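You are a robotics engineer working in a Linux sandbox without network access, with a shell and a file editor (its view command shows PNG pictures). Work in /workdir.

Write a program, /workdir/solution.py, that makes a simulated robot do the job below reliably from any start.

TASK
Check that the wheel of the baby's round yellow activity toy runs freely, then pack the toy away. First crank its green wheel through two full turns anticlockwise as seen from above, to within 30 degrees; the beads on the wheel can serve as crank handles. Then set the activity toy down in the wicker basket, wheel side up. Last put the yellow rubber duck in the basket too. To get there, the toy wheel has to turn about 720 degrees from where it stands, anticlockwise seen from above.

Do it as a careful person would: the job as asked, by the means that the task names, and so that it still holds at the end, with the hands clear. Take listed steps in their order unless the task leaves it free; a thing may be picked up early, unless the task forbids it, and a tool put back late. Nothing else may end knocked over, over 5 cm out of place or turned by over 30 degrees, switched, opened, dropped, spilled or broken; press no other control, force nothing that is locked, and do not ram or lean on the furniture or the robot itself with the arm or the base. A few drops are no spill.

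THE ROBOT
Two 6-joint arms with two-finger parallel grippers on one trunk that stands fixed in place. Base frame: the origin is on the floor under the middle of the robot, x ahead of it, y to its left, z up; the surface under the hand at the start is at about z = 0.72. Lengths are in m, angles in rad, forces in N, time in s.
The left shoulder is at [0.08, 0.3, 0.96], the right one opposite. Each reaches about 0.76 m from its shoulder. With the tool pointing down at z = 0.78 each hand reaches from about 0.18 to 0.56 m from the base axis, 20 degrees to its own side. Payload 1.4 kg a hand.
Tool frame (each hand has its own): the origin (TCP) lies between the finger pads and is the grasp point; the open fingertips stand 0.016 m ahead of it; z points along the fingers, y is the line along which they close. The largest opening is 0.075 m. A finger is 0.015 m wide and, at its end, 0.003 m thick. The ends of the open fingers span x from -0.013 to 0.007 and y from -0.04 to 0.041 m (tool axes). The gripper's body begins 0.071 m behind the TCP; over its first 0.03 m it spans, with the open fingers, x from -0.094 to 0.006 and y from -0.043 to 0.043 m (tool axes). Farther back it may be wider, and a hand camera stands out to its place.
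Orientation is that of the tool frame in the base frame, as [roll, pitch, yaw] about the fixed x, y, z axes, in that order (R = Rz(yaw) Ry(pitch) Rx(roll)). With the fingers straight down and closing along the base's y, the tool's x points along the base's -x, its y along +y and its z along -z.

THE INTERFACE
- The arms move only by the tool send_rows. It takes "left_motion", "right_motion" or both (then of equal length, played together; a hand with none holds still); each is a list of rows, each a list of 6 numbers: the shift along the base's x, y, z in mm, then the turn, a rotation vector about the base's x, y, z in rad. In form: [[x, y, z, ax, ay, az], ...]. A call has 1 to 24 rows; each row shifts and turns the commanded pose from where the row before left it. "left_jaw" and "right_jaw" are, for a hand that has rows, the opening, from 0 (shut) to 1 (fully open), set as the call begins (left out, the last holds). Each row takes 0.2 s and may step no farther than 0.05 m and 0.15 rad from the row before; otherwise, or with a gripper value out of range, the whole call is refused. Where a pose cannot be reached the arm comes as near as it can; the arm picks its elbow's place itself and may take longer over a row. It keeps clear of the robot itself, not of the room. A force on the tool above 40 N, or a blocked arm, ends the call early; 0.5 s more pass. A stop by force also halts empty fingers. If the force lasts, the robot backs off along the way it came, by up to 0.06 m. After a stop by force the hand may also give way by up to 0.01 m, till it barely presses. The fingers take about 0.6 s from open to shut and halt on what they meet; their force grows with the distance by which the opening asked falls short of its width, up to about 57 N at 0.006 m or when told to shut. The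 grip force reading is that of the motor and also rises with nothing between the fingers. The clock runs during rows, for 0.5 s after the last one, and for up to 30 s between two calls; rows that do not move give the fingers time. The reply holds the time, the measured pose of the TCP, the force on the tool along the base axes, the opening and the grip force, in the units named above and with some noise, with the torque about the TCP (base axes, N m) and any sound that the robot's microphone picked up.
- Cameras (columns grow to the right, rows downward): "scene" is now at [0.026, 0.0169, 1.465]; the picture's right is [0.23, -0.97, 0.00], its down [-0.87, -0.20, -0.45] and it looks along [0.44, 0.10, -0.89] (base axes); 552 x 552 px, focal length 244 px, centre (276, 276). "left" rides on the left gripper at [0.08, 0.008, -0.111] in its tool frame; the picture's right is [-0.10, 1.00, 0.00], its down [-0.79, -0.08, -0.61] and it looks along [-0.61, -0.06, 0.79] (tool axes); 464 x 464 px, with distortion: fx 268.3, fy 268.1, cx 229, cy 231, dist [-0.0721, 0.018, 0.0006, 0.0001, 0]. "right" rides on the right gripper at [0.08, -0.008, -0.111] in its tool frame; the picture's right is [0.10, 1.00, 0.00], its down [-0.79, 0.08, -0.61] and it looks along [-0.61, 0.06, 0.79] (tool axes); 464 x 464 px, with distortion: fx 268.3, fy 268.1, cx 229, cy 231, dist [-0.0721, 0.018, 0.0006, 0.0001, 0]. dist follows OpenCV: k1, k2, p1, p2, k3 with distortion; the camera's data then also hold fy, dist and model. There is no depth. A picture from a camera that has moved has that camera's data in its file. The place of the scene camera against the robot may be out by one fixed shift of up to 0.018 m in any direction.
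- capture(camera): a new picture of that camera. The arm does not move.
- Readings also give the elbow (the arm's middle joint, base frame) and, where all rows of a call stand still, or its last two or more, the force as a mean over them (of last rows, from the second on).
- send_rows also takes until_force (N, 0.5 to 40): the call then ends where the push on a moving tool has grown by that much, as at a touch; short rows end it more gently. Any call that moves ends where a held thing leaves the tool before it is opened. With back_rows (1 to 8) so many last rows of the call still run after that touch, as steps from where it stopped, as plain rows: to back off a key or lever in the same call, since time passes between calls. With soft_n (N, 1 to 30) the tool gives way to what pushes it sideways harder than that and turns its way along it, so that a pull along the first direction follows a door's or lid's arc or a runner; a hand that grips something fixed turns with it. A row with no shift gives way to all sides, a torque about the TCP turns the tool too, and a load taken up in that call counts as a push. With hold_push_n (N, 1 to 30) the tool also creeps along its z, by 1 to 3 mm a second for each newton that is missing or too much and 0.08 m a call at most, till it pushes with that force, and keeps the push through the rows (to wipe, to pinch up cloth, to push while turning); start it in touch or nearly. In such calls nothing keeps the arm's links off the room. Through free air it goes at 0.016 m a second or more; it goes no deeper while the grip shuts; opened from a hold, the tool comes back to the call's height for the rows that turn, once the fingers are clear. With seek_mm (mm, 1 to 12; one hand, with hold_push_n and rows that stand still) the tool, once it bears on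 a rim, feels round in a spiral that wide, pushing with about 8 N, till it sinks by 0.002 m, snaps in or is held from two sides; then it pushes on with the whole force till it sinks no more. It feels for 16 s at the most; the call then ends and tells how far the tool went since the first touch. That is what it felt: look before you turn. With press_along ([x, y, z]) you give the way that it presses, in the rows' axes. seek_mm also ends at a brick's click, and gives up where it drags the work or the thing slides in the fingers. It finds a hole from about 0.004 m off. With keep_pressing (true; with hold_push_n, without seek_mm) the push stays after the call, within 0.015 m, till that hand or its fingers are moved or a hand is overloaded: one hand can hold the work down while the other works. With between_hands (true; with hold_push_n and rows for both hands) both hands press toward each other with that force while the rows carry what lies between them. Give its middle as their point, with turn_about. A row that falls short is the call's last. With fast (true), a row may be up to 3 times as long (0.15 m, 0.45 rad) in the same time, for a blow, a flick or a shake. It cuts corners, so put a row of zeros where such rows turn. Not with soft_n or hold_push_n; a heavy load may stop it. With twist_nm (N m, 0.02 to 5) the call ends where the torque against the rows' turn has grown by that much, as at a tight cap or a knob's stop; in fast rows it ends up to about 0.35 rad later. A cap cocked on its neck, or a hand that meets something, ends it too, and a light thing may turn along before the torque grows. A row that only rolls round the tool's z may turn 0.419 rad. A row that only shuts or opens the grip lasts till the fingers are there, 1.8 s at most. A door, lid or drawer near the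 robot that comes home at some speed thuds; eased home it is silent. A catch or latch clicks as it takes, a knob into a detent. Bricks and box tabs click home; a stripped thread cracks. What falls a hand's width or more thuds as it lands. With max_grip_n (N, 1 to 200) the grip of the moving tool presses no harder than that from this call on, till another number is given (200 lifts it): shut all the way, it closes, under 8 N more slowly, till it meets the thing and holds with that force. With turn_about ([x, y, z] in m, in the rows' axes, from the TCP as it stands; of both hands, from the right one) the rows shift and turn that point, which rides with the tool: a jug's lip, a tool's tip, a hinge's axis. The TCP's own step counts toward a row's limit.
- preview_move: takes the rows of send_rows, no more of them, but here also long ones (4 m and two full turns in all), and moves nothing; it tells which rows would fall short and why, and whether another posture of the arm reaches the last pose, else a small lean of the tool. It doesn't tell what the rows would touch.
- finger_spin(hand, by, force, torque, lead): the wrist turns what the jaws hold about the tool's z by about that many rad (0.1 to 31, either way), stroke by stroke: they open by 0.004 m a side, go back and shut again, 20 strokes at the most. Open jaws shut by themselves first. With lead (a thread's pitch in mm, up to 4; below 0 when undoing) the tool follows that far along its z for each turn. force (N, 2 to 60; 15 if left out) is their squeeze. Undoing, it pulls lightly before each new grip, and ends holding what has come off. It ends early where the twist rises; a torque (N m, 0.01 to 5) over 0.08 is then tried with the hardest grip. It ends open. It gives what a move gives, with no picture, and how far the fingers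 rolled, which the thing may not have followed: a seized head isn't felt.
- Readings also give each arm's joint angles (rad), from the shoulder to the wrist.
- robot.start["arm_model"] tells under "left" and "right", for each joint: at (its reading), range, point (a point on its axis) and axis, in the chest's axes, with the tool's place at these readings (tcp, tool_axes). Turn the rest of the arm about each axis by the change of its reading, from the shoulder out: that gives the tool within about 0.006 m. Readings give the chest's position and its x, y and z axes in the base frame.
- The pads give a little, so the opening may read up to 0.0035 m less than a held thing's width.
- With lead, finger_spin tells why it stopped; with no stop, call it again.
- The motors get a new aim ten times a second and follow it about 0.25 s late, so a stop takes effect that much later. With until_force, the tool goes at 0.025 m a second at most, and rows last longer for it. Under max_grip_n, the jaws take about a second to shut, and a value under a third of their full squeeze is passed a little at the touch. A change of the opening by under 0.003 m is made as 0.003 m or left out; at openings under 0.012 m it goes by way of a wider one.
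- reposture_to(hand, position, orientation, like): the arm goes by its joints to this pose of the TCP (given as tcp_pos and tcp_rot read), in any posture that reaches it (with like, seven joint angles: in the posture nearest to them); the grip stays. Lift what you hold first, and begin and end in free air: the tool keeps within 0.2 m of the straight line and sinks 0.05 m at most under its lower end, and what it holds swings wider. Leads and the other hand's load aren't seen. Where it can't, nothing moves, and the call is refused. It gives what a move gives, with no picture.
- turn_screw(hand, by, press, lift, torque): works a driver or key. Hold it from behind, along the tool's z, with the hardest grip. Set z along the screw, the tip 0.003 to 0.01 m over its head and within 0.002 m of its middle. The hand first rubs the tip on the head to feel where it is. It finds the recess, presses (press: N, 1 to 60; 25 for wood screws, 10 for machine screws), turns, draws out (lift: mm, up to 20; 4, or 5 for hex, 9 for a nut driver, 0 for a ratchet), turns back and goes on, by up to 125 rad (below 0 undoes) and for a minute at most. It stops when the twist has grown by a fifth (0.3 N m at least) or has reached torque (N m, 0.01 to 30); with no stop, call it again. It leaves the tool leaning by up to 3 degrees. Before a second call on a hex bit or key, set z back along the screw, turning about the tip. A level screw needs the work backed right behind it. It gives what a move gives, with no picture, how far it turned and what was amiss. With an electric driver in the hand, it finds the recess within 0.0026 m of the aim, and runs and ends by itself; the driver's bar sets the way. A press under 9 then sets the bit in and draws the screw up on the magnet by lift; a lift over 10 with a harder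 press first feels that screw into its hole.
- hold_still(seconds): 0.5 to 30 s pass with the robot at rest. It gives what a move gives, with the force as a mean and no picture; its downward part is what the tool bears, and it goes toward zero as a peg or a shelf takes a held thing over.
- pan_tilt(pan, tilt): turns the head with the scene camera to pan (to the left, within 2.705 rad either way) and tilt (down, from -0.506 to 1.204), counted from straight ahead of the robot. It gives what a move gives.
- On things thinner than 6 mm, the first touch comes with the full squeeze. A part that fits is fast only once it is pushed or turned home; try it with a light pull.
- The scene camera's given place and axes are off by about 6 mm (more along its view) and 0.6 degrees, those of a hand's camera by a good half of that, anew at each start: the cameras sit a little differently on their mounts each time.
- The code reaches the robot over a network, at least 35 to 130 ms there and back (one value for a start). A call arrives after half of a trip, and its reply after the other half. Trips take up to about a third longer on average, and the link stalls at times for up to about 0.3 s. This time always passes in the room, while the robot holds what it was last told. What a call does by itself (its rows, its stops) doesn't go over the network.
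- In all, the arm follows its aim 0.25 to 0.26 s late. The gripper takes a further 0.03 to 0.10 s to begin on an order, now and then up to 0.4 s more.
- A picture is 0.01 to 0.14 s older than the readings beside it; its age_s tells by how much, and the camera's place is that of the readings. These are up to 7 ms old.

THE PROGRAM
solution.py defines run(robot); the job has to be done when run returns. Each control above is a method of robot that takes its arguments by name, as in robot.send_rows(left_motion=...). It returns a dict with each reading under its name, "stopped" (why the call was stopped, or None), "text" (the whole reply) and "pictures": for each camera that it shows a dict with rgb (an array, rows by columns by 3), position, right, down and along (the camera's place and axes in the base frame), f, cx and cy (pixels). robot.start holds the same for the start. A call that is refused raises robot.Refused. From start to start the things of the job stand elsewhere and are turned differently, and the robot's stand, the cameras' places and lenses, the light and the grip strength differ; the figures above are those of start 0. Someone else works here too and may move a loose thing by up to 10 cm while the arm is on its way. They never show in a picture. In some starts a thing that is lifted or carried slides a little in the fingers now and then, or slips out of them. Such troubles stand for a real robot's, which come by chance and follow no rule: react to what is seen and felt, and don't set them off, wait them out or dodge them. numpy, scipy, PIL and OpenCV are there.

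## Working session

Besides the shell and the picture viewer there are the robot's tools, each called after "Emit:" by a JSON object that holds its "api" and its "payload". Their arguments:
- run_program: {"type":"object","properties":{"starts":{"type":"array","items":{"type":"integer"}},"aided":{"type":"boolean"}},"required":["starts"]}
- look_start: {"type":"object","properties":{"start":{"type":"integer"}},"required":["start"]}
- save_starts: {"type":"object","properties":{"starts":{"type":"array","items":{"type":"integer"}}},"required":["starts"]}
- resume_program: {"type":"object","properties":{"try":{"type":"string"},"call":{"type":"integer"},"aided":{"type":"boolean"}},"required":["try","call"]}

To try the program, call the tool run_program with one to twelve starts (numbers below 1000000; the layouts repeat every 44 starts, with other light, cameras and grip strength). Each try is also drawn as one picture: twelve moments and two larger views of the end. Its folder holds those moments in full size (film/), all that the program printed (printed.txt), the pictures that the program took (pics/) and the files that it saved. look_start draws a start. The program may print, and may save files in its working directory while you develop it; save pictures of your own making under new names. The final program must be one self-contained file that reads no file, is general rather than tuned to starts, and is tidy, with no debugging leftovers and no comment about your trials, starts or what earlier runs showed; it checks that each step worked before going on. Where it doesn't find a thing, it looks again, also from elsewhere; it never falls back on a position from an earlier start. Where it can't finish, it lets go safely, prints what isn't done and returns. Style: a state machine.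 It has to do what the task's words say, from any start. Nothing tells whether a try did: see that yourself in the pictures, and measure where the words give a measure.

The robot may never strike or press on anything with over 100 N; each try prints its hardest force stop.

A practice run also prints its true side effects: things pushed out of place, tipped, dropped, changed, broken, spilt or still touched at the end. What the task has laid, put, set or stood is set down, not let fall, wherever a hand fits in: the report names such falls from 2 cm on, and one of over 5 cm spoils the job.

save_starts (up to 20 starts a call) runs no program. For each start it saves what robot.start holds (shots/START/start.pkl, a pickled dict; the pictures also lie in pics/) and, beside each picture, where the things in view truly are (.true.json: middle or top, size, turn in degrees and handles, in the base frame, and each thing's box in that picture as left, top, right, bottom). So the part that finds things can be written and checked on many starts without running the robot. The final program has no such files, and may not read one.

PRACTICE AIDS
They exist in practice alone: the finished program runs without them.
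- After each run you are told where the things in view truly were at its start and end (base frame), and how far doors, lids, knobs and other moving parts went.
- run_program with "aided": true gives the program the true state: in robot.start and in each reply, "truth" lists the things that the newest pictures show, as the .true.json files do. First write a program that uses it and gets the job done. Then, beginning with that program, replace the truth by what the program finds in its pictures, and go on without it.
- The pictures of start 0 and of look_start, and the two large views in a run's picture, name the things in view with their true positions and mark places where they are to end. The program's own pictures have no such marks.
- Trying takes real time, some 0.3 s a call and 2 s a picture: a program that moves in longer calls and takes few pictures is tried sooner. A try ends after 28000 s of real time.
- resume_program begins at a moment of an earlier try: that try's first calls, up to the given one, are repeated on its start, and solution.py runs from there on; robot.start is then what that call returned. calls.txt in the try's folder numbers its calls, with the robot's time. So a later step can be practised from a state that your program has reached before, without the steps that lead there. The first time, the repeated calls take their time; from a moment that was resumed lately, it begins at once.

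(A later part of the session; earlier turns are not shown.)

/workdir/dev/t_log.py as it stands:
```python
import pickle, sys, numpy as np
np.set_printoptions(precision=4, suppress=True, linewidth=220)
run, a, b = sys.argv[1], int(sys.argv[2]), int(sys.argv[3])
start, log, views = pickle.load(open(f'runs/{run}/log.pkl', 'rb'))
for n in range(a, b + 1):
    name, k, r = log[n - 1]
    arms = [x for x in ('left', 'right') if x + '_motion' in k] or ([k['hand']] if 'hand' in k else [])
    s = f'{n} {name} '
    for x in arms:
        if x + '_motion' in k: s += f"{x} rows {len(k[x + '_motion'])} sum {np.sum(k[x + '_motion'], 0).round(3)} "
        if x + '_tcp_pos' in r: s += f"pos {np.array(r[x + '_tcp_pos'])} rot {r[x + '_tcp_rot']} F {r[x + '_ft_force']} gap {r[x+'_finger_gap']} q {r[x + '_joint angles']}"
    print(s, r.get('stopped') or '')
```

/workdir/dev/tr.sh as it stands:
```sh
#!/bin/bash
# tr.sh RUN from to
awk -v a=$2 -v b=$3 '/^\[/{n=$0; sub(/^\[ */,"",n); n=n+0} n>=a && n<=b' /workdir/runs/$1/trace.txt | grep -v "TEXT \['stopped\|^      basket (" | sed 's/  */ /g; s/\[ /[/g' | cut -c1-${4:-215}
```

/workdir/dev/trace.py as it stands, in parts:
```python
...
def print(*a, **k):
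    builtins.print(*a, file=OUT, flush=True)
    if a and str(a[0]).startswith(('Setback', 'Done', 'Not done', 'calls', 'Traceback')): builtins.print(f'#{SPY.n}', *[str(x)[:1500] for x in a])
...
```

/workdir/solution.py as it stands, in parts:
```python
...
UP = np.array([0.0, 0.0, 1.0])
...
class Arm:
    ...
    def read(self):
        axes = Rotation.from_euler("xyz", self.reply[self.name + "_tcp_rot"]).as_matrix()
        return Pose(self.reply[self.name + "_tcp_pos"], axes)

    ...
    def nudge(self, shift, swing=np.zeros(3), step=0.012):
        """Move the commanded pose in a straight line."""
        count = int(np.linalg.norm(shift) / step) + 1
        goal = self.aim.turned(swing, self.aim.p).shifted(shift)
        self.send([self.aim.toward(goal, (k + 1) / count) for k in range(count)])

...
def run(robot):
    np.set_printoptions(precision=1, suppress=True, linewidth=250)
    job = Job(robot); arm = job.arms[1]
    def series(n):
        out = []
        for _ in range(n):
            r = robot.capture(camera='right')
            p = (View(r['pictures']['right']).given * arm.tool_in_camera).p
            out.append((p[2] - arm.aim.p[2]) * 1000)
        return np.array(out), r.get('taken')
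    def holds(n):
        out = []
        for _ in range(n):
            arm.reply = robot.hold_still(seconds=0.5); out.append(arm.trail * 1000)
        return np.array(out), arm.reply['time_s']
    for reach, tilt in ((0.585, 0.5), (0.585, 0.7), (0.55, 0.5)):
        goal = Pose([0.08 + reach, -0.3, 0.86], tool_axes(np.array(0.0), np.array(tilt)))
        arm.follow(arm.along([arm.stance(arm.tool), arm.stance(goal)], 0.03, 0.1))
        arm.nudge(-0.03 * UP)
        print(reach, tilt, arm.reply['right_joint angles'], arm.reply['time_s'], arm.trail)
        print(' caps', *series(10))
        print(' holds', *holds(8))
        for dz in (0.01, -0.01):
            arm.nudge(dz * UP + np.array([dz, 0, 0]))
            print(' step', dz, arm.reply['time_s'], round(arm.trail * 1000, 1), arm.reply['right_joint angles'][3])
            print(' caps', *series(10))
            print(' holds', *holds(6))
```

Emit:
{"api": "run_program", "payload": {"starts": [23], "aided": true}}

```text
start 23: the program crashed; ended at 3 s after 2 calls; force stops 0; side effects: none; picture: runs/015_start23/film.png
truly, at the start (base frame, m): toy wheel middle [0.382, -0.159, 0.759], turned to 0.0 degrees (shut 0.0, open 180.0); baby activity toy middle [0.38, -0.158, 0.736], turned 69.0 degrees; wicker basket top [0.394, 0.255, 0.728], turned 108.0 degrees; rubber duck middle [0.676, -0.254, 0.758], turned 176.0 degrees; wicker basket middle [0.394, 0.255, 0.785], turned 108.0 degrees; left toy key middle [0.399, -0.214, 0.754], slid to -0.0 (shut 0.0, open 0.003); toy car middle [0.35, -0.37, 0.751], turned -90.0 degrees; right toy key middle [0.432, -0.13, 0.754], slid to -0.0 (shut 0.0, open 0.003); screwdriver middle [0.68, -0.518, 0.731], turned 84.0 degrees; screwdriver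 middle [0.718, 0.401, 0.733], turned 42.0 degrees; left pink door handle screw middle [0.69, 0.562, 0.806], turned to -0.0 degrees (shut 0.0, open 720.0)
truly, at the end (base frame, m): toy wheel middle [0.382, -0.159, 0.759], turned to 0.0 degrees (shut 0.0, open 180.0); baby activity toy middle [0.38, -0.158, 0.736], turned 69.0 degrees; wicker basket top [0.394, 0.255, 0.728], turned 108.0 degrees; rubber duck middle [0.676, -0.254, 0.758], turned 176.0 degrees; wicker basket middle [0.394, 0.255, 0.785], turned 108.0 degrees; screwdriver middle [0.68, -0.518, 0.731], turned 84.0 degrees; toy car middle [0.35, -0.37, 0.751], turned -90.0 degrees; screwdriver middle [0.718, 0.401, 0.733], turned 42.0 degrees; right orange cabinet door middle [0.965, -0.315, 0.928], turned to 0.0 degrees (shut 0.0, open 150.0); left pink door handle screw middle [0.69, 0.562, 0.806], turned to -0.0 degrees (shut 0.0, open 720.0)
truly, parts that move: toy wheel turns from 0 (shut) to 180 (open) degrees: 0 at the start, 0 to 0 on the way, 0 at the end; left toy key slides from 0 (shut) to 3 (open) mm: -0 at the start, -0 to -0 on the way, -0 at the end; right toy key slides from 0 (shut) to 3 (open) mm: -0 at the start, -0 to -0 on the way, -0 at the end; left pink door handle screw turns from 0 (shut) to 720 (open) degrees: -0 at the start, -0 to -0 on the way, -0 at the end; right orange cabinet door turns from 0 (shut) to 150 (open) degrees: 0 at the start, 0 to 0 on the way, 0 at the end; left orange cabinet door turns from 0 (shut) to 150 (open) degrees: 0 at the start, 0 to 0 on the way, 0 at the end
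Traceback (most recent call last):
  File "solution.py", line 1653, in run
    arm.follow(arm.along([arm.stance(arm.tool), arm.stance(goal)], 0.03, 0.1))
    ~~~~~~~~~~^^^^^^^^^^^^^^^^^^^^^^^^^^^^^^^^^^^^^^^^^^^^^^^^^^^^^^^^^^^^^^^^
  File "solution.py", line 1044, in follow
    self.send(self.aims(stances))
    ~~~~~~~~~^^^^^^^^^^^^^^^^^^^^
  File "solution.py", line 1021, in send
    raise Setback(f"the {self.name} arm fell short")
<run_path>.Setback: the right arm fell short
```

```bash
cd /workdir; python3 - <<'E'
s = open('solution.py').read()
s = s.replace("((0.585, 0.5), (0.585, 0.7), (0.55, 0.5))", "((0.565, 0.5), (0.58, 0.7), (0.54, 0.5))").replace("[0.08 + reach, -0.3, 0.86]", "[0.08 + reach - 0.01, -0.37, 0.83]").replace("arm.nudge(-0.03 * UP)", "arm.nudge(np.array([0.01, 0, -0.03]))").replace("arm.nudge(dz * UP + np.array([dz, 0, 0]))", "arm.nudge(dz * UP + np.array([0.5 * dz, 0, 0]))")
open('solution.py', 'w').write(s)
E
```

```text
(no output)
```

Emit:
{"api": "run_program", "payload": {"starts": [23], "aided": true}}

```text
start 23: the program ran to its end; ended at 84 s after 162 calls; force stops 0; side effects: none; picture: runs/016_start23/film.png
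truly, at the start (base frame, m): toy wheel middle [0.382, -0.159, 0.759], turned to 0.0 degrees (shut 0.0, open 180.0); baby activity toy middle [0.38, -0.158, 0.736], turned 69.0 degrees; wicker basket top [0.394, 0.255, 0.728], turned 108.0 degrees; rubber duck middle [0.676, -0.254, 0.758], turned 176.0 degrees; wicker basket middle [0.394, 0.255, 0.785], turned 108.0 degrees; left toy key middle [0.399, -0.214, 0.754], slid to -0.0 (shut 0.0, open 0.003); toy car middle [0.35, -0.37, 0.751], turned -90.0 degrees; right toy key middle [0.432, -0.13, 0.754], slid to -0.0 (shut 0.0, open 0.003); screwdriver middle [0.68, -0.518, 0.731], turned 84.0 degrees; screwdriver middle [0.718, 0.401, 0.733], turned 42.0 degrees; left pink door handle screw middle [0.69, 0.562, 0.806], turned to -0.0 degrees (shut 0.0, open 720.0)
truly, at the end (base frame, m): toy wheel middle [0.382, -0.159, 0.759], turned to 0.0 degrees (shut 0.0, open 180.0); baby activity toy middle [0.38, -0.158, 0.736], turned 69.0 degrees; wicker basket top [0.394, 0.255, 0.728], turned 108.0 degrees; rubber duck middle [0.676, -0.254, 0.758], turned 176.0 degrees; wicker basket middle [0.394, 0.255, 0.785], turned 108.0 degrees; screwdriver middle [0.68, -0.518, 0.731], turned 84.0 degrees; toy car middle [0.35, -0.37, 0.751], turned -90.0 degrees; screwdriver middle [0.718, 0.401, 0.733], turned 42.0 degrees; right orange cabinet door middle [0.965, -0.315, 0.928], turned to 0.0 degrees (shut 0.0, open 150.0); left pink door handle screw middle [0.69, 0.562, 0.806], turned to -0.0 degrees (shut 0.0, open 720.0)
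truly, parts that move: toy wheel turns from 0 (shut) to 180 (open) degrees: 0 at the start, 0 to 0 on the way, 0 at the end; left toy key slides from 0 (shut) to 3 (open) mm: -0 at the start, -0 to -0 on the way, -0 at the end; right toy key slides from 0 (shut) to 3 (open) mm: -0 at the start, -0 to -0 on the way, -0 at the end; left pink door handle screw turns from 0 (shut) to 720 (open) degrees: -0 at the start, -0 to -0 on the way, -0 at the end; right orange cabinet door turns from 0 (shut) to 150 (open) degrees: 0 at the start, 0 to 0 on the way, 0 at the end; left orange cabinet door turns from 0 (shut) to 150 (open) degrees: 0 at the start, 0 to 0 on the way, 0 at the end
0.565 0.5 [-0.127, 1.155, 0.0, 0.775, 0.71, 1.515, -0.115] 3.8 0.0052000000000000934
 caps [5.5 5.6 5.6 5.6 5.6 5.6 5.6 5.6 5.6 5.6] 
 holds [5.4 5.4 5.4 5.4 5.4 5.4 5.4 5.4] 13.0
 step 0.01 13.8 6.7 0.656
 caps [3.8 2.9 3.3 3.9 5.9 6.6 6.6 6.7 6.7 6.7] 
 holds [6.6 6.6 6.6 6.7 6.7 6.7] 20.9
 step -0.01 21.7 -14.5 0.745
 caps [-10.5  -9.2  -9.4 -10.  -12.1 -12.5 -12.5 -12.5 -12.5 -12.5] 
 holds [-12.7 -12.6 -12.6 -12.5 -12.5 -12.4] 28.8
0.58 0.7 [-0.129, 1.019, 0.0, 1.134, 0.302, 1.491, -0.108] 31.2 -0.0005999999999999339
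 caps [-0.6 -0.5 -0.5 -0.5 -0.5 -0.5 -0.5 -0.5 -0.5 -0.5] 
 holds [-0.4 -0.3 -0.3 -0.2 -0.2 -0.1  0.2  0.2] 40.5
 step 0.01 41.2 7.0 1.073
 caps [6.9 6.9 6.6 6.6 6.6 6.6 6.6 6.6 6.6 6.5] 
 holds [6.9 6.8 6.8 6.8 6.7 6.7] 48.4
 step -0.01 49.1 1.7 1.114
 caps [1.5 1.5 1.5 1.5 1.5 1.5 1.5 1.5 1.5 1.5] 
 holds [1.7 1.6 1.5 1.5 1.4 1.3] 56.3
0.54 0.5 [-0.133, 1.007, 0.0, 1.066, 0.572, 1.501, -0.117] 58.6 0.0032000000000000917
 caps [3.1 3.2 3.3 3.3 3.3 3.3 3.3 3.3 3.3 3.4] 
 holds [3.5 3.5 3.5 3.5 3.5 3.5 3.5 3.5] 67.9
 step 0.01 68.7 4.7 1.004
 caps [4.7 4.9 4.9 5.  5.  5.  5.  5.  5.  5. ] 
 holds [5. 5. 5. 5. 5. 5.] 76.0
 step -0.01 76.8 -6.4 1.066
 caps [-6.3 -6.3 -6.3 -6.3 -6.3 -6.3 -6.3 -6.3 -6.3 -6.3] 
 holds [-6.6 -6.5 -6.5 -6.5 -6.5 -6.4] 83.9
```

```bash
cd /workdir; dev/tr.sh 014_start28 14 62 | cut -c1-200; python3 dev/t_log.py 014_start28 20 60 | cut -c1-240 | grep -v capture;  grep "plan \|Setback" runs/014_start28/trace.txt; dev/tr.sh 014_start28 345 362 | cut -c1-200; python3 dev/t_log.py 014_start28 349 357 | cut -c1-240
```

```text
[18 25.2] decide
 plan right activity toy cost 5.3 yaw -59 tilt 16 stroke 120 stop False
[18 25.2] approach
 #23 toy q 0.94 at [0.526 -0.044 0.744] yaw -113 lean 0.0 in tool [3.2 -4.3 87. ] miss [-14.6 11.6 69.7] turned 0.0 skew [-0. 3.1] gap 0.0711 
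[23 28.1] grip
 #26 toy q 0.87 at [0.526 -0.044 0.743] yaw -113 lean 0.0 in tool [1.4 0.1 41.6] miss [-5.8 3.1 25.9] turned 0.0 skew [0.1 3. ] gap 0.0711 
 #28 toy q 0.79 at [0.526 -0.044 0.742] yaw -113 lean 0.0 in tool [1.6 -0.2 21.2] miss [-0.6 0.5 6.3] turned 0.0 skew [-0. 2.9] gap 0.0711 
 #36 toy q 0.77 at [0.526 -0.043 0.744] yaw -113 lean 0.0 in tool [-0.6 1.9 13.3] miss [-1.4 -1.4 -1.9] turned 0.0 skew [0.1 2.8] gap 0.0711 
 #44 toy q 0.78 at [0.526 -0.042 0.743] yaw -113 lean 0.0 in tool [0.3 1.7 13.1] miss [-0.5 -1.5 -1.8] turned 0.0 skew [0.1 3. ] gap 0.0709 
 #52 toy q 0.79 at [0.525 -0.041 0.743] yaw -112 lean 0.0 in tool [2.5 0.7 18.6] miss [0.4 -1. 4. ] turned 0.0 skew [0.1 3. ] gap 0.0711 
 #60 toy q 0.79 at [0.525 -0.041 0.744] yaw -113 lean 0.0 in tool [2.9 -1.6 19.5] miss [1.6 0.8 5. ] turned 0.0 skew [0. 2.9] gap 0.0711 
Setback: the fingers did not get round the activity toy
[60 54.0] recover
[61 55.7] survey
 basket by head (array([0.425, 0.273, 0.725]), 171.8, 0.75)
20 send_rows right rows 1 sum [ 3.728  2.14   5.286  0.089  0.074 -0.002] pos [ 0.5084 -0.0307  0.8481] rot [3.077, 0.32, 2.601] F [1.7, 1.6, 0.4] gap 0.0711 q [0.548, 0.993, 0.0, 0.866, 1.072, 1.82, 1.052] 
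21 reposture_to pos [ 0.5087 -0.0299  0.8481] rot [3.075, 0.321, 2.601] F [-2.4, -1.0, 0.1] gap 0.0711 q [0.55, 0.997, 0.0, 0.86, 1.073, 1.822, 1.054] 
22 send_rows right rows 1 sum [0. 0. 0. 0. 0. 0.] pos [ 0.5088 -0.0299  0.8482] rot [3.075, 0.321, 2.601] F [-0.5, -0.8, -0.1] gap 0.0711 q [0.55, 0.997, 0.0, 0.86, 1.073, 1.822, 1.052] 
24 send_rows right rows 4 sum [  8.618  -8.145 -45.712  -0.009   0.021  -0.003] pos [ 0.5166 -0.0367  0.809 ] rot [3.089, 0.314, 2.603] F [-13.0, -7.8, 0.7] gap 0.0711 q [0.531, 1.061, 0.0, 0.89, 0.988, 1.819, 1.037] 
25 send_rows right rows 1 sum [ 0.808 -1.364 -6.551 -0.002  0.007 -0.   ] pos [ 0.5177 -0.0384  0.8033] rot [3.094, 0.311, 2.602] F [-6.3, -2.3, 0.5] gap 0.0711 q [0.527, 1.075, 0.0, 0.887, 0.983, 1.817, 1.035] 
27 send_rows right rows 2 sum [  4.378  -2.224 -20.083  -0.002   0.003   0.002] pos [ 0.5231 -0.041   0.7833] rot [3.094, 0.311, 2.602] F [-7.5, -4.5, 2.8] gap 0.0711 q [0.517, 1.119, 0.0, 0.883, 0.942, 1.815, 1.025] 
29 send_rows right rows 1 sum [ 0.64  -0.548 -6.27  -0.001  0.004  0.002] pos [ 0.5228 -0.0414  0.7756] rot [3.101, 0.306, 2.611] F [-2.7, -1.4, 1.7] gap 0.0709 q [0.517, 1.133, 0.0, 0.885, 0.932, 1.813, 1.018] 
30 send_rows right rows 1 sum [ 0.93  -0.153  1.412  0.002 -0.004 -0.005] pos [ 0.5239 -0.0407  0.7755] rot [3.102, 0.306, 2.608] F [-8.3, -4.1, 1.1] gap 0.0711 q [0.517, 1.141, 0.0, 0.867, 0.939, 1.813, 1.021] 
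31 send_rows right rows 1 sum [-0.17  -0.853  1.518  0.003 -0.004 -0.001] pos [ 0.5243 -0.0412  0.7758] rot [3.1, 0.306, 2.606] F [-3.3, -1.8, 0.3] gap 0.0711 q [0.515, 1.141, 0.0, 0.867, 0.941, 1.813, 1.021] 
32 send_rows right rows 1 sum [-0.569 -0.354  1.219  0.001 -0.003 -0.   ] pos [ 0.5247 -0.0413  0.776 ] rot [3.094, 0.31, 2.606] F [7.7, 6.3, 1.3] gap 0.0711 q [0.515, 1.133, 0.0, 0.885, 0.923, 1.813, 1.019] 
33 send_rows right rows 1 sum [-0.961 -0.25   1.02  -0.002  0.003 -0.002] pos [ 0.5246 -0.0413  0.7759] rot [3.093, 0.311, 2.602] F [6.5, 4.8, 1.2] gap 0.0711 q [0.515, 1.129, 0.0, 0.89, 0.92, 1.813, 1.023] 
34 send_rows right rows 1 sum [-0.859 -0.249  1.127 -0.002  0.005  0.002] pos [ 0.5242 -0.0415  0.7757] rot [3.091, 0.307, 2.602] F [1.9, 2.0, 0.0] gap 0.0711 q [0.515, 1.129, 0.0, 0.892, 0.92, 1.812, 1.021] 
35 send_rows right rows 1 sum [-0.467 -0.053  1.326 -0.005  0.002  0.001] pos [ 0.522  -0.0421  0.7763] rot [3.102, 0.303, 2.606] F [-0.3, -0.8, -1.6] gap 0.0711 q [0.515, 1.129, 0.0, 0.892, 0.932, 1.812, 1.021] 
37 send_rows right rows 1 sum [ 1.434  1.365  1.919 -0.    -0.006  0.001] pos [ 0.523  -0.0416  0.782 ] rot [3.102, 0.303, 2.606] F [-5.8, -3.8, 0.6] gap 0.0711 q [0.515, 1.127, 0.0, 0.869, 0.955, 1.812, 1.021] 
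38 send_rows right rows 1 sum [ 0.434  0.865 -3.78  -0.    -0.006  0.001] pos [ 0.5248 -0.0403  0.7818] rot [3.094, 0.312, 2.604] F [1.5, 3.0, 0.6] gap 0.0711 q [0.517, 1.129, 0.0, 0.869, 0.942, 1.817, 1.023] 
39 send_rows right rows 1 sum [-1.349 -0.427 -3.573 -0.002  0.006  0.   ] pos [ 0.5227 -0.0414  0.7759] rot [3.099, 0.309, 2.606] F [4.1, 2.0, 2.9] gap 0.0711 q [0.517, 1.131, 0.0, 0.89, 0.927, 1.815, 1.023] 
40 send_rows right rows 1 sum [ 0.745  0.67   2.323  0.     0.001 -0.   ] pos [ 0.5225 -0.0414  0.7759] rot [3.099, 0.309, 2.606] F [-2.4, -1.4, 0.7] gap 0.0711 q [0.517, 1.129, 0.0, 0.892, 0.927, 1.815, 1.023] 
41 send_rows right rows 1 sum [ 0.945  0.67   2.323  0.     0.001 -0.   ] pos [ 0.5252 -0.0409  0.781 ] rot [3.095, 0.309, 2.604] F [-5.7, -3.2, 1.1] gap 0.0711 q [0.515, 1.133, 0.0, 0.866, 0.946, 1.813, 1.021] 
42 send_rows right rows 1 sum [-1.755  0.17  -2.776 -0.003  0.003  0.001] pos [ 0.5238 -0.0397  0.7797] rot [3.101, 0.305, 2.608] F [0.8, 0.6, 2.0] gap 0.0711 q [0.518, 1.14, 0.0, 0.853, 0.956, 1.815, 1.023] 
43 send_rows right rows 1 sum [-0.363 -1.032 -1.479 -0.    -0.003 -0.002] pos [ 0.5226 -0.041   0.7759] rot [3.105, 0.304, 2.608] F [4.1, 3.5, 1.8] gap 0.0709 q [0.517, 1.14, 0.0, 0.869, 0.946, 1.815, 1.023] 
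45 send_rows right rows 1 sum [ 0.55   1.54   1.842  0.003 -0.009 -0.   ] pos [ 0.522  -0.0402  0.7761] rot [3.105, 0.305, 2.609] F [0.4, 1.2, 2.2] gap 0.0709 q [0.52, 1.138, 0.0, 0.873, 0.942, 1.815, 1.023] 
46 send_rows right rows 1 sum [ 1.151  0.742  1.644  0.003 -0.008 -0.002] pos [ 0.5218 -0.0399  0.7766] rot [3.1, 0.309, 2.604] F [11.3, 6.4, 0.1] gap 0.0711 q [0.52, 1.129, 0.0, 0.89, 0.929, 1.817, 1.026] 
47 send_rows right rows 1 sum [ 1.36   0.446  1.155  0.001 -0.002  0.002] pos [ 0.5219 -0.0402  0.7765] rot [3.1, 0.309, 2.604] F [-4.6, -3.2, 0.0] gap 0.0711 q [0.52, 1.127, 0.0, 0.892, 0.929, 1.817, 1.026] 
48 send_rows right rows 1 sum [ 1.26   0.745  1.254  0.001 -0.002  0.002] pos [ 0.5271 -0.0372  0.7827] rot [3.082, 0.318, 2.599] F [8.0, 4.6, -0.7] gap 0.0711 q [0.52, 1.129, 0.0, 0.866, 0.934, 1.817, 1.026] 
49 send_rows right rows 1 sum [-3.922 -2.246 -4.932 -0.009  0.014  0.002] pos [ 0.5227 -0.0397  0.7756] rot [3.096, 0.311, 2.602] F [-7.2, -5.6, 0.8] gap 0.0711 q [0.52, 1.131, 0.0, 0.89, 0.925, 1.817, 1.028] 
50 send_rows right rows 1 sum [ 0.464  0.247  2.159 -0.001  0.002  0.003] pos [ 0.5228 -0.0401  0.7759] rot [3.096, 0.311, 2.606] F [-4.1, -2.3, 0.0] gap 0.0711 q [0.518, 1.131, 0.0, 0.89, 0.925, 1.817, 1.023] 
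51 send_rows right rows 1 sum [ 0.364  0.647  1.851 -0.001  0.001 -0.001] pos [ 0.523  -0.0396  0.7816] rot [3.1, 0.309, 2.606] F [-8.7, -6.0, 0.6] gap 0.0711 q [0.52, 1.131, 0.0, 0.866, 0.953, 1.817, 1.025] 
53 send_rows right rows 1 sum [-0.45   0.987 -4.023  0.001 -0.001 -0.   ] pos [ 0.5225 -0.0397  0.7789] rot [3.105, 0.307, 2.607] F [-8.6, -5.2, 1.2] gap 0.0711 q [0.52, 1.138, 0.0, 0.864, 0.951, 1.817, 1.025] 
54 send_rows right rows 1 sum [ 0.046  1.086 -1.325  0.004 -0.006  0.   ] pos [ 0.5238 -0.0388  0.7779] rot [3.1, 0.313, 2.607] F [-6.8, -4.7, 1.7] gap 0.0711 q [0.522, 1.138, 0.0, 0.867, 0.941, 1.82, 1.025] 
55 send_rows right rows 1 sum [-1.242  0.191 -0.322  0.003  0.002 -0.001] pos [ 0.5232 -0.0383  0.7761] rot [3.098, 0.312, 2.607] F [8.2, 3.1, 1.3] gap 0.0711 q [0.522, 1.138, 0.0, 0.874, 0.934, 1.819, 1.026] 
56 send_rows right rows 1 sum [-0.644 -0.309  1.48   0.001  0.002 -0.002] pos [ 0.5231 -0.0384  0.7761] rot [3.096, 0.312, 2.606] F [5.8, 2.6, 1.2] gap 0.0711 q [0.522, 1.136, 0.0, 0.878, 0.932, 1.819, 1.026] 
57 send_rows right rows 1 sum [-0.544 -0.209  1.481 -0.     0.003 -0.001] pos [ 0.5231 -0.0385  0.776 ] rot [3.096, 0.312, 2.604] F [7.0, 3.8, 1.4] gap 0.0711 q [0.522, 1.134, 0.0, 0.881, 0.929, 1.819, 1.026] 
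58 send_rows right rows 1 sum [-0.544 -0.109  1.585 -0.     0.003  0.001] pos [ 0.5199 -0.04    0.7764] rot [3.105, 0.305, 2.606] F [-4.2, -3.7, 0.1] gap 0.0711 q [0.522, 1.129, 0.0, 0.888, 0.937, 1.817, 1.028] 
59 send_rows right rows 1 sum [ 2.642  1.385  1.179  0.003 -0.007  0.001] pos [ 0.5244 -0.038   0.7832] rot [3.093, 0.312, 2.602] F [3.6, 1.7, -0.2] gap 0.0711 q [0.522, 1.129, 0.0, 0.864, 0.949, 1.817, 1.028] 
      plan right activity toy cost 6.5 yaw -58 tilt 24 stroke 120 stop False
      plan right activity toy cost 5.3 yaw -59 tilt 16 stroke 120 stop False
Setback: the fingers did not get round the activity toy
      plan right activity toy cost 8.7 yaw -29 tilt 24 stroke 100 stop False
      plan right activity toy cost 8.1 yaw -29 tilt 16 stroke 100 stop False
      plan right activity toy cost 7.4 yaw -89 tilt 8 stroke 180 stop False
Setback: the fingers did not get round the activity toy
      plan right activity toy cost 8.5 yaw -30 tilt 24 stroke 100 stop False
      plan right activity toy cost 7.6 yaw -30 tilt 8 stroke 140 stop False
      plan right activity toy cost 7.3 yaw 0 tilt 8 stroke 110 stop False
      plan right activity toy cost 7.8 yaw 0 tilt 8 stroke 110 stop False
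Setback: the right arm did not get where it was sent
      plan right activity toy cost 8.9 yaw -40 tilt 24 stroke 110 stop False
      plan right activity toy cost 5.2 yaw 30 tilt 24 stroke 31 stop False
      plan left activity toy cost 6.7 yaw 6 tilt 24 stroke 0 stop False
      plan right rubber duck cost 4.3 yaw 79 tilt 0 stroke 0 stop True
      plan left rubber duck cost 2.1 yaw 104 tilt 0 stroke 0 stop False
      plan left rubber duck cost 1.1 yaw 105 tilt 0 stroke 0 stop False
[350 318.8] crank
Setback: the right arm did not get where it was sent
[355 328.3] recover
[355 328.3] survey
 basket by head (array([0.425, 0.273, 0.725]), 171.8, 0.76)
[359 337.3] decide
 plan right activity toy cost 8.9 yaw -40 tilt 24 stroke 110 stop False
[359 337.3] approach
 #365 toy q 0.88 at [0.519 -0.037 0.746] yaw -42 lean 0.0 in tool [0.4 -1.7 81.8] miss [-27.8 7.1 60.2] turned 586.9 skew [0. 3.2] gap 0.0707 
349 capture  
350 send_rows right rows 1 sum [0. 0. 0. 0. 0. 0.] pos [ 0.5162 -0.0367  0.777 ] rot [-3.131, 0.188, -2.616] F [-6.0, -4.8, 1.3] gap 0.0557 q [0.527, 1.283, 0.0, 0.581, 1.089, 1.581, 0.002] 
351 send_rows right rows 21 sum [ 7.921  1.545  6.517 -0.084 -0.045  1.915] pos [ 0.5234 -0.0382  0.7782] rot [-3.098, 0.108, -0.703] F [-9.8, -6.0, -0.7] gap 0.0557 q [0.557, 1.203, 0.0, 0.738, 1.192, 1.454, -1.88] 
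352 send_rows right rows 1 sum [ 1.051 -2.381  0.885 -0.005 -0.    -0.011] pos [ 0.5244 -0.0382  0.7784] rot [-3.096, 0.106, -0.703] F [1.8, 1.0, 0.4] gap 0.0557 q [0.555, 1.204, 0.0, 0.737, 1.192, 1.456, -1.88] 
353 send_rows right rows 1 sum [0. 0. 0. 0. 0. 0.] pos [ 0.5245 -0.0383  0.7783] rot [-3.096, 0.106, -0.703] F [6.5, 4.1, 0.6] gap 0.0707 q [0.555, 1.203, 0.0, 0.74, 1.189, 1.456, -1.88] 
354 send_rows right rows 5 sum [ 7.584 -5.488 64.583 -0.001 -0.003 -0.   ] pos [ 0.5605 -0.0229  0.8542] rot [-2.95, 0.056, -0.691] F [-6.9, -3.3, -0.6] gap 0.0707 q [0.545, 1.265, 0.0, 0.333, 1.379, 1.456, -1.892] 
355 send_rows right rows 2 sum [29.516 20.788 11.417  0.08  -0.131  0.   ] pos [ 0.5635 -0.0202  0.8506] rot [-2.941, 0.052, -0.691] F [-1.7, -1.1, -0.5] gap 0.0707 q [0.546, 1.292, 0.0, 0.297, 1.379, 1.457, -1.888] 
356 preview_move right rows 19 sum [-402.753 -528.81   133.513    0.12     0.195   -3.632]  
357 send_rows right rows 24 sum [-178.458 -484.086   82.485    0.077    0.161   -2.29 ] pos [ 0.3863 -0.5061  0.9323] rot [-3.117, 0.096, -2.991] F [8.2, -4.5, 1.2] gap 0.0707 q [-0.51, 0.499, 0.0, 1.375, 1.176, 1.532, -0.658] 
```

```bash
cd /workdir; grep -v "miss \[" runs/014_start21/trace.txt | cut -c1-220 | grep -v "approach\|grip$\|decide"
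```

```text
[  0    0.0] survey
      basket by head (array([0.406, 0.165, 0.714]), -2.1, 0.81)
      basket (array([0.406, 0.165]), -2.1) toy None duck None shift None [array([0., 0., 0.]), array([0., 0., 0.])]
[  5    8.0] calibrate
      #9 basket by hand (array([0.408, 0.13 , 0.724]), -3.7, 3.3, 0.59) was [0.405 0.164 0.715] None None
      basket (array([0.396, 0.138]), -3.7) toy None duck None shift [-0.009 -0.026  0.005] [array([0.777, 3.215, 0.   ]), array([0., 0., 0.])]
[  9   13.1] survey
      basket by head (array([0.396, 0.139, 0.719]), -2.1, 0.82)
      basket (array([0.396, 0.138]), -3.7) toy [ 0.586 -0.114  0.72 ] duck [ 0.669 -0.287  0.72 ] shift [-0.009 -0.026  0.005] [array([0.777, 3.215, 0.   ]), array([0., 0., 0.])]
      plan right activity toy cost 8.4 yaw -49 tilt 24 stroke 100 stop False
      plan right activity toy cost 13.1 yaw 0 tilt 24 stroke 0 stop True
      plan right activity toy cost 13.5 yaw 0 tilt 24 stroke 0 stop True
[ 44   48.9] lift
      #46  toy q 0.61 at [ 0.583 -0.106  0.751] yaw -3 lean 2.3 in tool [ 2.5  0.1 15.1]  turned -0.4 skew [-2.6 -4.1] gap 0.0559 
[ 46   50.9] carry_to_table
      #49  toy q 0.58 at [ 0.471 -0.103  0.771] yaw -3 lean 0.8 in tool [ 2.2  0.  15.4]  turned -0.6 skew [-2.6 -4.1] gap 0.0559 
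[ 60   66.0] release
[ 64   69.5] survey
      basket by head (array([0.397, 0.139, 0.719]), -2.0, 0.73)
      basket (array([0.396, 0.138]), -3.7) toy [ 0.481 -0.102  0.712] duck [ 0.669 -0.287  0.72 ] shift [-0.009 -0.026  0.005] [array([0.777, 3.215, 0.   ]), array([-2.492, -4.033,  0.   ])]
      plan right activity toy cost 4.7 yaw -55 tilt 16 stroke 150 stop False
      plan right activity toy cost 4.2 yaw -55 tilt 16 stroke 150 stop False
[115  115.8] crank
      plan right activity toy cost 4.7 yaw -56 tilt 16 stroke 150 stop False
      plan right activity toy cost 5.0 yaw -56 tilt 16 stroke 150 stop False
[140  144.1] crank
      plan right activity toy cost 5.8 yaw -46 tilt 16 stroke 130 stop False
      plan right activity toy cost 5.7 yaw -46 tilt 24 stroke 130 stop False
[176  181.7] crank
      plan right activity toy cost 6.5 yaw -46 tilt 24 stroke 120 stop False
      plan right activity toy cost 6.2 yaw -46 tilt 24 stroke 130 stop False
[211  216.7] crank
      plan right activity toy cost 7.7 yaw -47 tilt 24 stroke 120 stop False
      plan right activity toy cost 7.7 yaw -37 tilt 24 stroke 120 stop False
[246  252.1] crank
      plan right activity toy cost 7.4 yaw -27 tilt 24 stroke 81 stop False
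      plan right activity toy cost 8.6 yaw -27 tilt 24 stroke 81 stop False
[274  281.1] crank
[279  288.5] survey
      basket by head (array([0.397, 0.139, 0.719]), -2.0, 0.71)
      basket (array([0.396, 0.138]), -3.7) toy [ 0.506 -0.071  0.715] duck [ 0.669 -0.287  0.72 ] shift [-0.009 -0.026  0.005] [array([0.777, 3.215, 0.   ]), array([-2.191, -5.92 ,  0.   ])]
      plan left activity toy cost 9.0 yaw 40 tilt 24 stroke 0 stop False
      plan left activity toy cost 7.1 yaw 40 tilt 24 stroke 0 stop False
[304  319.3] lift
      #306  toy q 0.60 at [ 0.496 -0.071  0.773] yaw 31 lean 1.1 in tool [ 1.3 -0.1 13.7]  turned 717.4 skew [1.  4.1] gap 0.0558 
[306  321.1] carry_to_basket
      #310  toy q 0.49 at [0.442 0.137 0.895] yaw -33 lean 0.6 in tool [ 1.  -0.2 13.7]  turned 751.8 skew [1.  4.1] gap 0.0558 
      basket by head (array([0.399, 0.152, 0.718]), 1.1, 0.55)
      #314  toy q 0.52 at [0.442 0.154 0.893] yaw 3 lean 1.3 in tool [ 1.3 -0.1 13.5]  turned 755.4 skew [1.  4.1] gap 0.0558 
      basket by head (array([0.397, 0.151, 0.719]), 1.1, 0.63)
[327  343.6] release
[331  347.2] survey
      basket by head (array([0.4  , 0.152, 0.719]), 0.9, 0.8)
      basket (array([0.399, 0.152]), 1.1) toy [0.454 0.152 0.737] duck [ 0.669 -0.287  0.72 ] shift [-0.009 -0.026  0.005] [array([0.599, 3.757, 0.   ]), array([-2.191, -5.92 ,  0.   ])]
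      plan left activity toy cost 3.8 yaw 41 tilt 8 stroke -30 stop False
[356  375.0] crank
[361  380.6] survey
      basket by head (array([0.4  , 0.152, 0.719]), 0.9, 0.81)
      basket (array([0.399, 0.152]), 1.1) toy [0.455 0.157 0.734] duck [ 0.669 -0.287  0.72 ] shift [-0.009 -0.026  0.005] [array([0.796, 3.831, 0.   ]), array([-2.191, -5.92 ,  0.   ])]
      plan right rubber duck cost 13.0 yaw -32 tilt 40 stroke 0 stop True
      plan right rubber duck cost 13.1 yaw -23 tilt 40 stroke 0 stop True
[383  409.2] lift
[384  411.0] carry_to_table
[398  426.0] release
[402  429.6] survey
      basket by head (array([0.4  , 0.152, 0.719]), 0.9, 0.81)
      basket (array([0.399, 0.152]), 1.1) toy [0.455 0.157 0.734] duck [ 0.457 -0.067  0.711] shift [-0.009 -0.026  0.005] [array([0.796, 3.831, 0.   ]), array([-2.191, -5.92 ,  0.   ])]
      plan right rubber duck cost 4.8 yaw -52 tilt 8 stroke 0 stop False
[423  457.9] lift
[424  459.8] carry_to_basket
      basket by head (array([0.396, 0.151, 0.719]), 0.8, 0.51)
[442  482.5] release
[446  486.0] survey
      basket by head (array([0.4  , 0.152, 0.718]), 1.0, 0.8)
      basket (array([0.399, 0.152]), 1.1) toy [0.455 0.157 0.734] duck [0.327 0.109 0.73 ] shift [-0.009 -0.026  0.005] [array([0.796, 3.831, 0.   ]), array([-2.191, -5.92 ,  0.   ])]
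[450  496.2] verify
      #453  toy q 0.74 at [0.454 0.153 0.746] yaw 8 lean 0.0 in tool [-132.    23.6  212.5]  turned 720.9 skew [1.  3.7] gap 0.0709 
[453  501.5] finish
Done: the wheel turned 721 degrees; the toy and the duck are in the basket.
calls 455 time 507.4 cpu 22
```

```bash
cd /workdir; dev/tr.sh 013_start58 183 207 | cut -c1-220; python3 dev/t_log.py 013_start58 184 196 | cut -c1-200; python3 - <<'E'
import pickle, glob, numpy as np
for path in sorted(glob.glob('/workdir/runs/01[0-4]_*/log.pkl')):
    start, log, views = pickle.load(open(path, 'rb'))
    t0 = {}; out = []
    for n,(name,k,r) in enumerate(log,1):
        if name != 'send_rows': continue
        for x in ('left','right'):
            if k.get(x+'_jaw')==0: t0[x] = (r['time_s'], r[x+'_finger_gap'], r[x+'_tcp_pos'])
            if r['stopped'] and 'left the tool' in r['stopped'] and x+'_motion' in k:
                out.append(f"#{n} {'toy' if t0[x][1] > .05 else 'duck'} dt {r['time_s']-t0[x][0]:.1f} dz {r[x+'_tcp_pos'][2]-t0[x][2][2]:.3f} dxy {np.hypot(*(np.array(r[x+'_tcp_pos'])-t0[x][2])[:2]):.2f} gap {r[x+'_finger_gap']}")
    if out: print(path[14:-8], ' | '.join(out))
E
```

```text
[183 203.7] lift
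[184 205.4] carry_to_basket
 basket by head (array([0.486, -0.049, 0.718]), 144.5, 0.66)
 STOP stopped in row 2 (right hand): the held thing left the tool; the commanded pose is now the measured one
 TEXT ['heard: thud', 'stopped in row 2 (right hand): the held thing left the tool; the commanded pose is now the measured one']
Setback: the rubber duck slipped out of the right hand
[193 229.5] recover
[195 231.4] survey
 basket by head (array([0.484, -0.048, 0.721]), 145.3, 0.92)
[199 240.6] decide
[199 240.6] search
 #202 duck q 0.63 at [0.548 -0.124 0.76 ] yaw 138 lean 0.0 in tool [-88.3 -82.8 208.6] miss [-140.7 13.5 194.9] gap 0.0683 ([0.549, -0.123, 0.766], 139.0, 0, '')
[202 245.8] decide
[202 245.8] verify
 #205 toy q 0.87 at [0.445 -0.021 0.744] yaw 48 lean 0.0 in tool [-30.7 42.8 222.2] turned 712.6 skew [-0.6 -0.1] gap 0.0683 ([0.445, -0.018, 0.744], 49.0, 0, 712.6)
 #205 duck q 0.69 at [0.546 -0.123 0.763] yaw 139 lean 0.0 in tool [-62.6 -81.8 205.8] miss [-123. 22.8 192.4] gap 0.0683 ([0.549, -0.123, 0.766], 139.0, 0, '')
[205 248.2] finish
Done: the wheel turned 713 degrees; the toy and the duck are in the basket.
calls 207 time 254.8 cpu 12
184 send_rows right rows 6 sum [ 0.  0. 45.  0.  0.  0.] pos [ 0.2192 -0.5017  0.8191] rot [-3.112, -0.009, 0.351] F [0.7, 0.0, -3.4] gap 0.0423 q [-1.082, 0.154, 0.0, 2.354, 0.661, 1.557, 1.709] 
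185 preview_move right rows 23 sum [313.799 382.769 118.663  -0.151  -0.139   5.056]  
186 send_rows right rows 24 sum [ 86.215  20.508 119.988  -0.006  -0.025   1.049] pos [ 0.3055 -0.4846  0.9411] rot [-3.14, -0.014, 1.395] F [-5.5, 4.3, -3.0] gap 0.0423 q [-0.77, 0.237, 0.0, 1.716, 1
187 send_rows right rows 24 sum [120.457  81.976  -0.162  -0.037  -0.034   1.481] pos [ 0.4268 -0.4034  0.9423] rot [3.129, 0.035, 2.873] F [-10.0, 2.5, -4.1] gap 0.0423 q [-0.279, 0.579, 0.0, 1.22, 1
188 send_rows right rows 24 sum [ 85.188 146.599  -0.69   -0.057  -0.039   1.48 ] pos [ 0.5123 -0.2578  0.9436] rot [-3.093, 0.04, -1.929] F [-9.4, -1.9, -2.0] gap 0.0423 q [0.173, 0.813, 0.0, 0.822, 
189 send_rows right rows 17 sum [ 21.938 133.686  -0.473  -0.051  -0.041   1.047] pos [ 0.5345 -0.1245  0.944 ] rot [-3.06, -0.018, -0.883] F [-10.8, -4.9, -4.5] gap 0.0423 q [0.436, 0.908, 0.0, 0.663
190 capture  
191 send_rows right rows 2 sum [ -0.456  -1.683 -19.775  -0.003   0.018  -0.011] pos [ 0.5323 -0.1252  0.9187] rot [-3.091, -0.011, -0.881] F [-10.0, -4.8, -3.7] gap 0.0423 q [0.438, 0.911, 0.0, 0.754
192 send_rows right rows 2 sum [  0.078   0.335 -23.444  -0.006   0.015   0.   ] pos [ 0.5345 -0.1237  0.9035] rot [-3.087, -0.007, -0.883] F [2.6, 0.5, 1.1] gap 0.0423 q [0.438, 0.916, 0.0, 0.805, 1.
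193 send_rows right rows 2 sum [  0.078   0.335 -23.444  -0.006   0.015   0.   ] pos [ 0.5356 -0.1248  0.8806] rot [-3.103, -0.005, -0.883] F [6.1, 2.6, 1.6] gap 0.0179 q [0.436, 0.935, 0.0, 0.86, 1.3
194 send_rows right rows 1 sum [0. 0. 0. 0. 0. 0.] pos [ 0.5358 -0.1253  0.8804] rot [-3.103, -0.003, -0.885] F [4.8, 2.7, 1.4] gap 0.0 q [0.435, 0.935, 0.0, 0.86, 1.307, 1.566, -1.822] 
195 send_rows right rows 1 sum [0. 0. 0. 0. 0. 0.] pos [ 0.5354 -0.1244  0.8804] rot [-3.103, -0.003, -0.883] F [2.3, -0.2, 1.1] gap 0.0683 q [0.436, 0.935, 0.0, 0.86, 1.307, 1.566, -1.822] 
196 preview_move right rows 20 sum [-377.865 -426.855  109.958    0.253    0.038   -3.45 ]  
010_start2 #199 duck dt 5.1 dz 0.035 dxy 0.11 gap 0.0
010_start4 #41 toy dt 4.5 dz 0.035 dxy 0.08 gap 0.0 | #279 toy dt 2.3 dz 0.033 dxy 0.01 gap 0.0
010_start6 #139 toy dt 3.4 dz 0.031 dxy 0.07 gap 0.0
011_start13 #240 duck dt 3.6 dz 0.089 dxy 0.02 gap 0.0225
011_start15 #276 toy dt 5.0 dz 0.156 dxy 0.04 gap 0.0 | #306 toy dt 2.7 dz 0.037 dxy 0.00 gap 0.0
012_start44 #474 duck dt 2.9 dz 0.036 dxy 0.00 gap 0.0005
012_start46 #199 toy dt 3.9 dz 0.112 dxy 0.01 gap 0.0 | #225 toy dt 1.8 dz 0.023 dxy 0.00 gap 0.0
012_start47 #303 toy dt 2.8 dz 0.033 dxy 0.01 gap 0.0 | #304 toy dt 3.4 dz 0.033 dxy 0.01 gap 0.0 | #396 duck dt 4.4 dz 0.019 dxy 0.08 gap 0.0096
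012_start48 #46 toy dt 5.1 dz 0.035 dxy 0.15 gap 0.0 | #262 toy dt 4.7 dz 0.029 dxy 0.08 gap 0.0
012_start51 #310 duck dt 4.8 dz 0.102 dxy 0.01 gap 0.0
012_start54 #164 toy dt 4.3 dz 0.028 dxy 0.08 gap 0.0 | #204 toy dt 11.9 dz 0.110 dxy 0.37 gap 0.0
013_start58 #193 duck dt 25.8 dz 0.102 dxy 0.49 gap 0.0179
013_start61 #283 duck dt 3.1 dz 0.035 dxy 0.00 gap 0.0088
013_start62 #422 duck dt 2.3 dz 0.039 dxy 0.00 gap 0.0129
014_start23 #275 duck dt 2.5 dz 0.027 dxy 0.00 gap 0.0157
014_start27 #294 toy dt 16.8 dz 0.021 dxy 0.00 gap 0.0 | #317 toy dt 2.5 dz 0.037 dxy 0.00 gap 0.0 | #356 toy dt 15.7 dz 0.042 dxy 0.01 gap 0.0 | #390 toy dt 4.3 dz 0.153 dxy 0.01 gap 0.0 | #417 toy dt 1.6 dz 0.032 dxy 0.00 gap 0.0 | #547 toy dt 15.8 dz 0.040 dxy 0.00 gap 0.0 | #661 toy dt 14.3 dz 0.113 dxy 0.00 gap 0.0141
014_start31 #221 duck dt 4.3 dz 0.034 dxy 0.10 gap 0.008
```

```bash
cd /workdir; cat > solution.py <<'E'
def run(robot):
    r = robot.hold_still(seconds=2)
    print(r['right_finger_gap'], r['right_tcp_pos'])
E
grep -n "" runs/014_start27/calls.txt | sed -n '1,3p;350,420p' | cut -c1-140 | awk 'NR<4 || /left the|stopped/' ; wc -l runs/014_start27/calls.txt; grep -n "left the" runs/014_start27/calls.txt | cut -c1-200; sed -n '1,30p' runs/014_start27/calls.txt | cut -c1-150
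```

```text
1:1 0.2 s preview_move
2:2 3.7 s send_rows
3:3 3.8 s preview_move
664 runs/014_start27/calls.txt
1 0.2 s preview_move
2 3.7 s send_rows
3 3.8 s preview_move
4 7.3 s send_rows
5 7.4 s capture
6 7.5 s preview_move
7 12.3 s send_rows
8 12.3 s capture
9 12.5 s capture
10 12.7 s preview_move
11 17.6 s send_rows
12 17.6 s capture
13 18.0 s preview_move
14 22.0 s send_rows
15 22.8 s reposture_to
16 23.5 s send_rows
17 23.6 s capture
18 23.8 s preview_move
19 24.5 s send_rows
20 25.3 s reposture_to
21 26.0 s send_rows
22 26.1 s capture
23 27.6 s send_rows
24 28.3 s send_rows
25 29.4 s send_rows
26 30.1 s send_rows
27 30.2 s capture
28 31.2 s send_rows
29 31.9 s send_rows
30 32.7 s send_rows
```

Emit:
{"api": "resume_program", "payload": {"try": "014_start27", "call": 357, "aided": true}}

```text
start 27: the program ran to its end; ended at 410 s after 1 calls; force stops 0; side effects: none; picture: runs/017_start27/film.png
truly, at the start (base frame, m): toy wheel middle [0.39, -0.18, 0.759], turned to 0.0 degrees (shut 0.0, open 180.0); baby activity toy middle [0.388, -0.18, 0.736], turned 78.0 degrees; wicker basket top [0.38, 0.119, 0.728], turned 169.0 degrees; rubber duck middle [0.605, -0.301, 0.758], turned 162.0 degrees; wicker basket middle [0.38, 0.119, 0.785], turned 169.0 degrees; left toy key middle [0.416, -0.232, 0.754], slid to -0.0 (shut 0.0, open 0.003); toy car middle [0.35, -0.42, 0.751], turned -90.0 degrees; right toy key middle [0.435, -0.144, 0.754], slid to -0.0 (shut 0.0, open 0.003); screwdriver middle [0.718, 0.351, 0.733], turned 42.0 degrees; screwdriver middle [0.68, -0.568, 0.731], turned 84.0 degrees; loose right pink cabinet door middle [0.692, 0.627, 0.855], turned 132.0 degrees
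truly, at the end (base frame, m): toy wheel middle [0.366, -0.177, 0.759], turned to 722.9 degrees (shut 0.0, open 180.0); baby activity toy middle [0.364, -0.178, 0.737], turned 118.0 degrees; wicker basket top [0.38, 0.119, 0.728], turned 169.0 degrees; wicker basket middle [0.38, 0.119, 0.785], turned 169.0 degrees; left toy key middle [0.419, -0.199, 0.754], slid to -0.0 (shut 0.0, open 0.003); right toy key middle [0.376, -0.12, 0.754], slid to -0.0 (shut 0.0, open 0.003); toy car middle [0.35, -0.42, 0.751], turned -90.0 degrees
truly, parts that move: toy wheel turns from 0 (shut) to 180 (open) degrees: 0 at the start, -0.1 to 723.1 on the way, 722.9 at the end; left toy key slides from 0 (shut) to 3 (open) mm: -0 at the start, -0 to -0 on the way, -0 at the end; right toy key slides from 0 (shut) to 3 (open) mm: -0 at the start, -0 to -0 on the way, -0 at the end
0.0 [0.372, -0.1795, 0.8104]
```

Emit:
{"api": "resume_program", "payload": {"try": "014_start27", "call": 391, "aided": true}}

```text
start 27: the program ran to its end; ended at 453 s after 1 calls; force stops 0; side effects: baby toy wheel is still touched; picture: runs/018_start27/film.png
truly, at the start (base frame, m): toy wheel middle [0.39, -0.18, 0.759], turned to 0.0 degrees (shut 0.0, open 180.0); baby activity toy middle [0.388, -0.18, 0.736], turned 78.0 degrees; wicker basket top [0.38, 0.119, 0.728], turned 169.0 degrees; rubber duck middle [0.605, -0.301, 0.758], turned 162.0 degrees; wicker basket middle [0.38, 0.119, 0.785], turned 169.0 degrees; left toy key middle [0.416, -0.232, 0.754], slid to -0.0 (shut 0.0, open 0.003); toy car middle [0.35, -0.42, 0.751], turned -90.0 degrees; right toy key middle [0.435, -0.144, 0.754], slid to -0.0 (shut 0.0, open 0.003); screwdriver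 middle [0.718, 0.351, 0.733], turned 42.0 degrees; screwdriver middle [0.68, -0.568, 0.731], turned 84.0 degrees; loose right pink cabinet door middle [0.692, 0.627, 0.855], turned 132.0 degrees
truly, at the end (base frame, m): toy wheel middle [0.342, 0.104, 0.918], turned to 723.3 degrees (shut 0.0, open 180.0); baby activity toy middle [0.342, 0.103, 0.895], turned 154.0 degrees; rubber duck middle [0.605, -0.301, 0.758], turned 162.0 degrees; wicker basket middle [0.38, 0.119, 0.785], turned 169.0 degrees; left toy key middle [0.399, 0.117, 0.916], slid to -0.0 (shut 0.0, open 0.003); right pink door pivot pin middle [0.508, 0.6, 0.866], slid to -0.0 (shut 0.0, open 0.008)
truly, parts that move: toy wheel turns from 0 (shut) to 180 (open) degrees: 0 at the start, 0 to 723.6 on the way, 723.3 at the end; left toy key slides from 0 (shut) to 3 (open) mm: -0 at the start, -0 to -0 on the way, -0 at the end; right toy key slides from 0 (shut) to 3 (open) mm: -0 at the start, -0 to -0 on the way, -0 at the end; right pink door pivot pin slides from 0 (shut) to 8 (open) mm: -0 at the start, -0 to -0 on the way, -0 at the end
0.0557 [0.3467, 0.0969, 0.9312]
```

Emit:
{"api": "resume_program", "payload": {"try": "014_start27", "call": 620, "aided": true}}

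```text
start 27: the program ran to its end; ended at 718 s after 1 calls; force stops 4, the hardest at 46 N; side effects: wicker basket was pushed out of place; baby toy was dropped, not set down; picture: runs/019_start27/film.png
truly, at the start (base frame, m): toy wheel middle [0.39, -0.18, 0.759], turned to 0.0 degrees (shut 0.0, open 180.0); baby activity toy middle [0.388, -0.18, 0.736], turned 78.0 degrees; wicker basket top [0.38, 0.119, 0.728], turned 169.0 degrees; rubber duck middle [0.605, -0.301, 0.758], turned 162.0 degrees; wicker basket middle [0.38, 0.119, 0.785], turned 169.0 degrees; left toy key middle [0.416, -0.232, 0.754], slid to -0.0 (shut 0.0, open 0.003); toy car middle [0.35, -0.42, 0.751], turned -90.0 degrees; right toy key middle [0.435, -0.144, 0.754], slid to -0.0 (shut 0.0, open 0.003); screwdriver middle [0.718, 0.351, 0.733], turned 42.0 degrees; screwdriver middle [0.68, -0.568, 0.731], turned 84.0 degrees; loose right pink cabinet door middle [0.692, 0.627, 0.855], turned 132.0 degrees
truly, at the end (base frame, m): toy wheel middle [0.376, 0.087, 0.767], turned to 722.2 degrees (shut 0.0, open 180.0); baby activity toy middle [0.374, 0.086, 0.745], turned 116.0 degrees; wicker basket top [0.395, 0.036, 0.728], turned 127.0 degrees; wicker basket middle [0.395, 0.036, 0.785], turned 127.0 degrees; toy car middle [0.35, -0.42, 0.751], turned -90.0 degrees; left toy key middle [0.428, 0.062, 0.762], slid to -0.0 (shut 0.0, open 0.003); right toy key middle [0.389, 0.143, 0.762], slid to -0.0 (shut 0.0, open 0.003); right pink door pivot pin middle [0.508, 0.6, 0.866], slid to -0.0 (shut 0.0, open 0.008)
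truly, parts that move: toy wheel turns from 0 (shut) to 180 (open) degrees: 0 at the start, 0 to 723.5 on the way, 722.2 at the end; left toy key slides from 0 (shut) to 3 (open) mm: -0 at the start, -0 to -0 on the way, -0 at the end; right toy key slides from 0 (shut) to 3 (open) mm: -0 at the start, -0 to -0 on the way, -0 at the end; right pink door pivot pin slides from 0 (shut) to 8 (open) mm: -0 at the start, -0 to -0 on the way, -0 at the end; right orange cabinet door turns from 0 (shut) to 150 (open) degrees: 0 at the start, 0 to 0 on the way, 0 at the end
0.0714 [0.3738, -0.2028, 0.9083]
```

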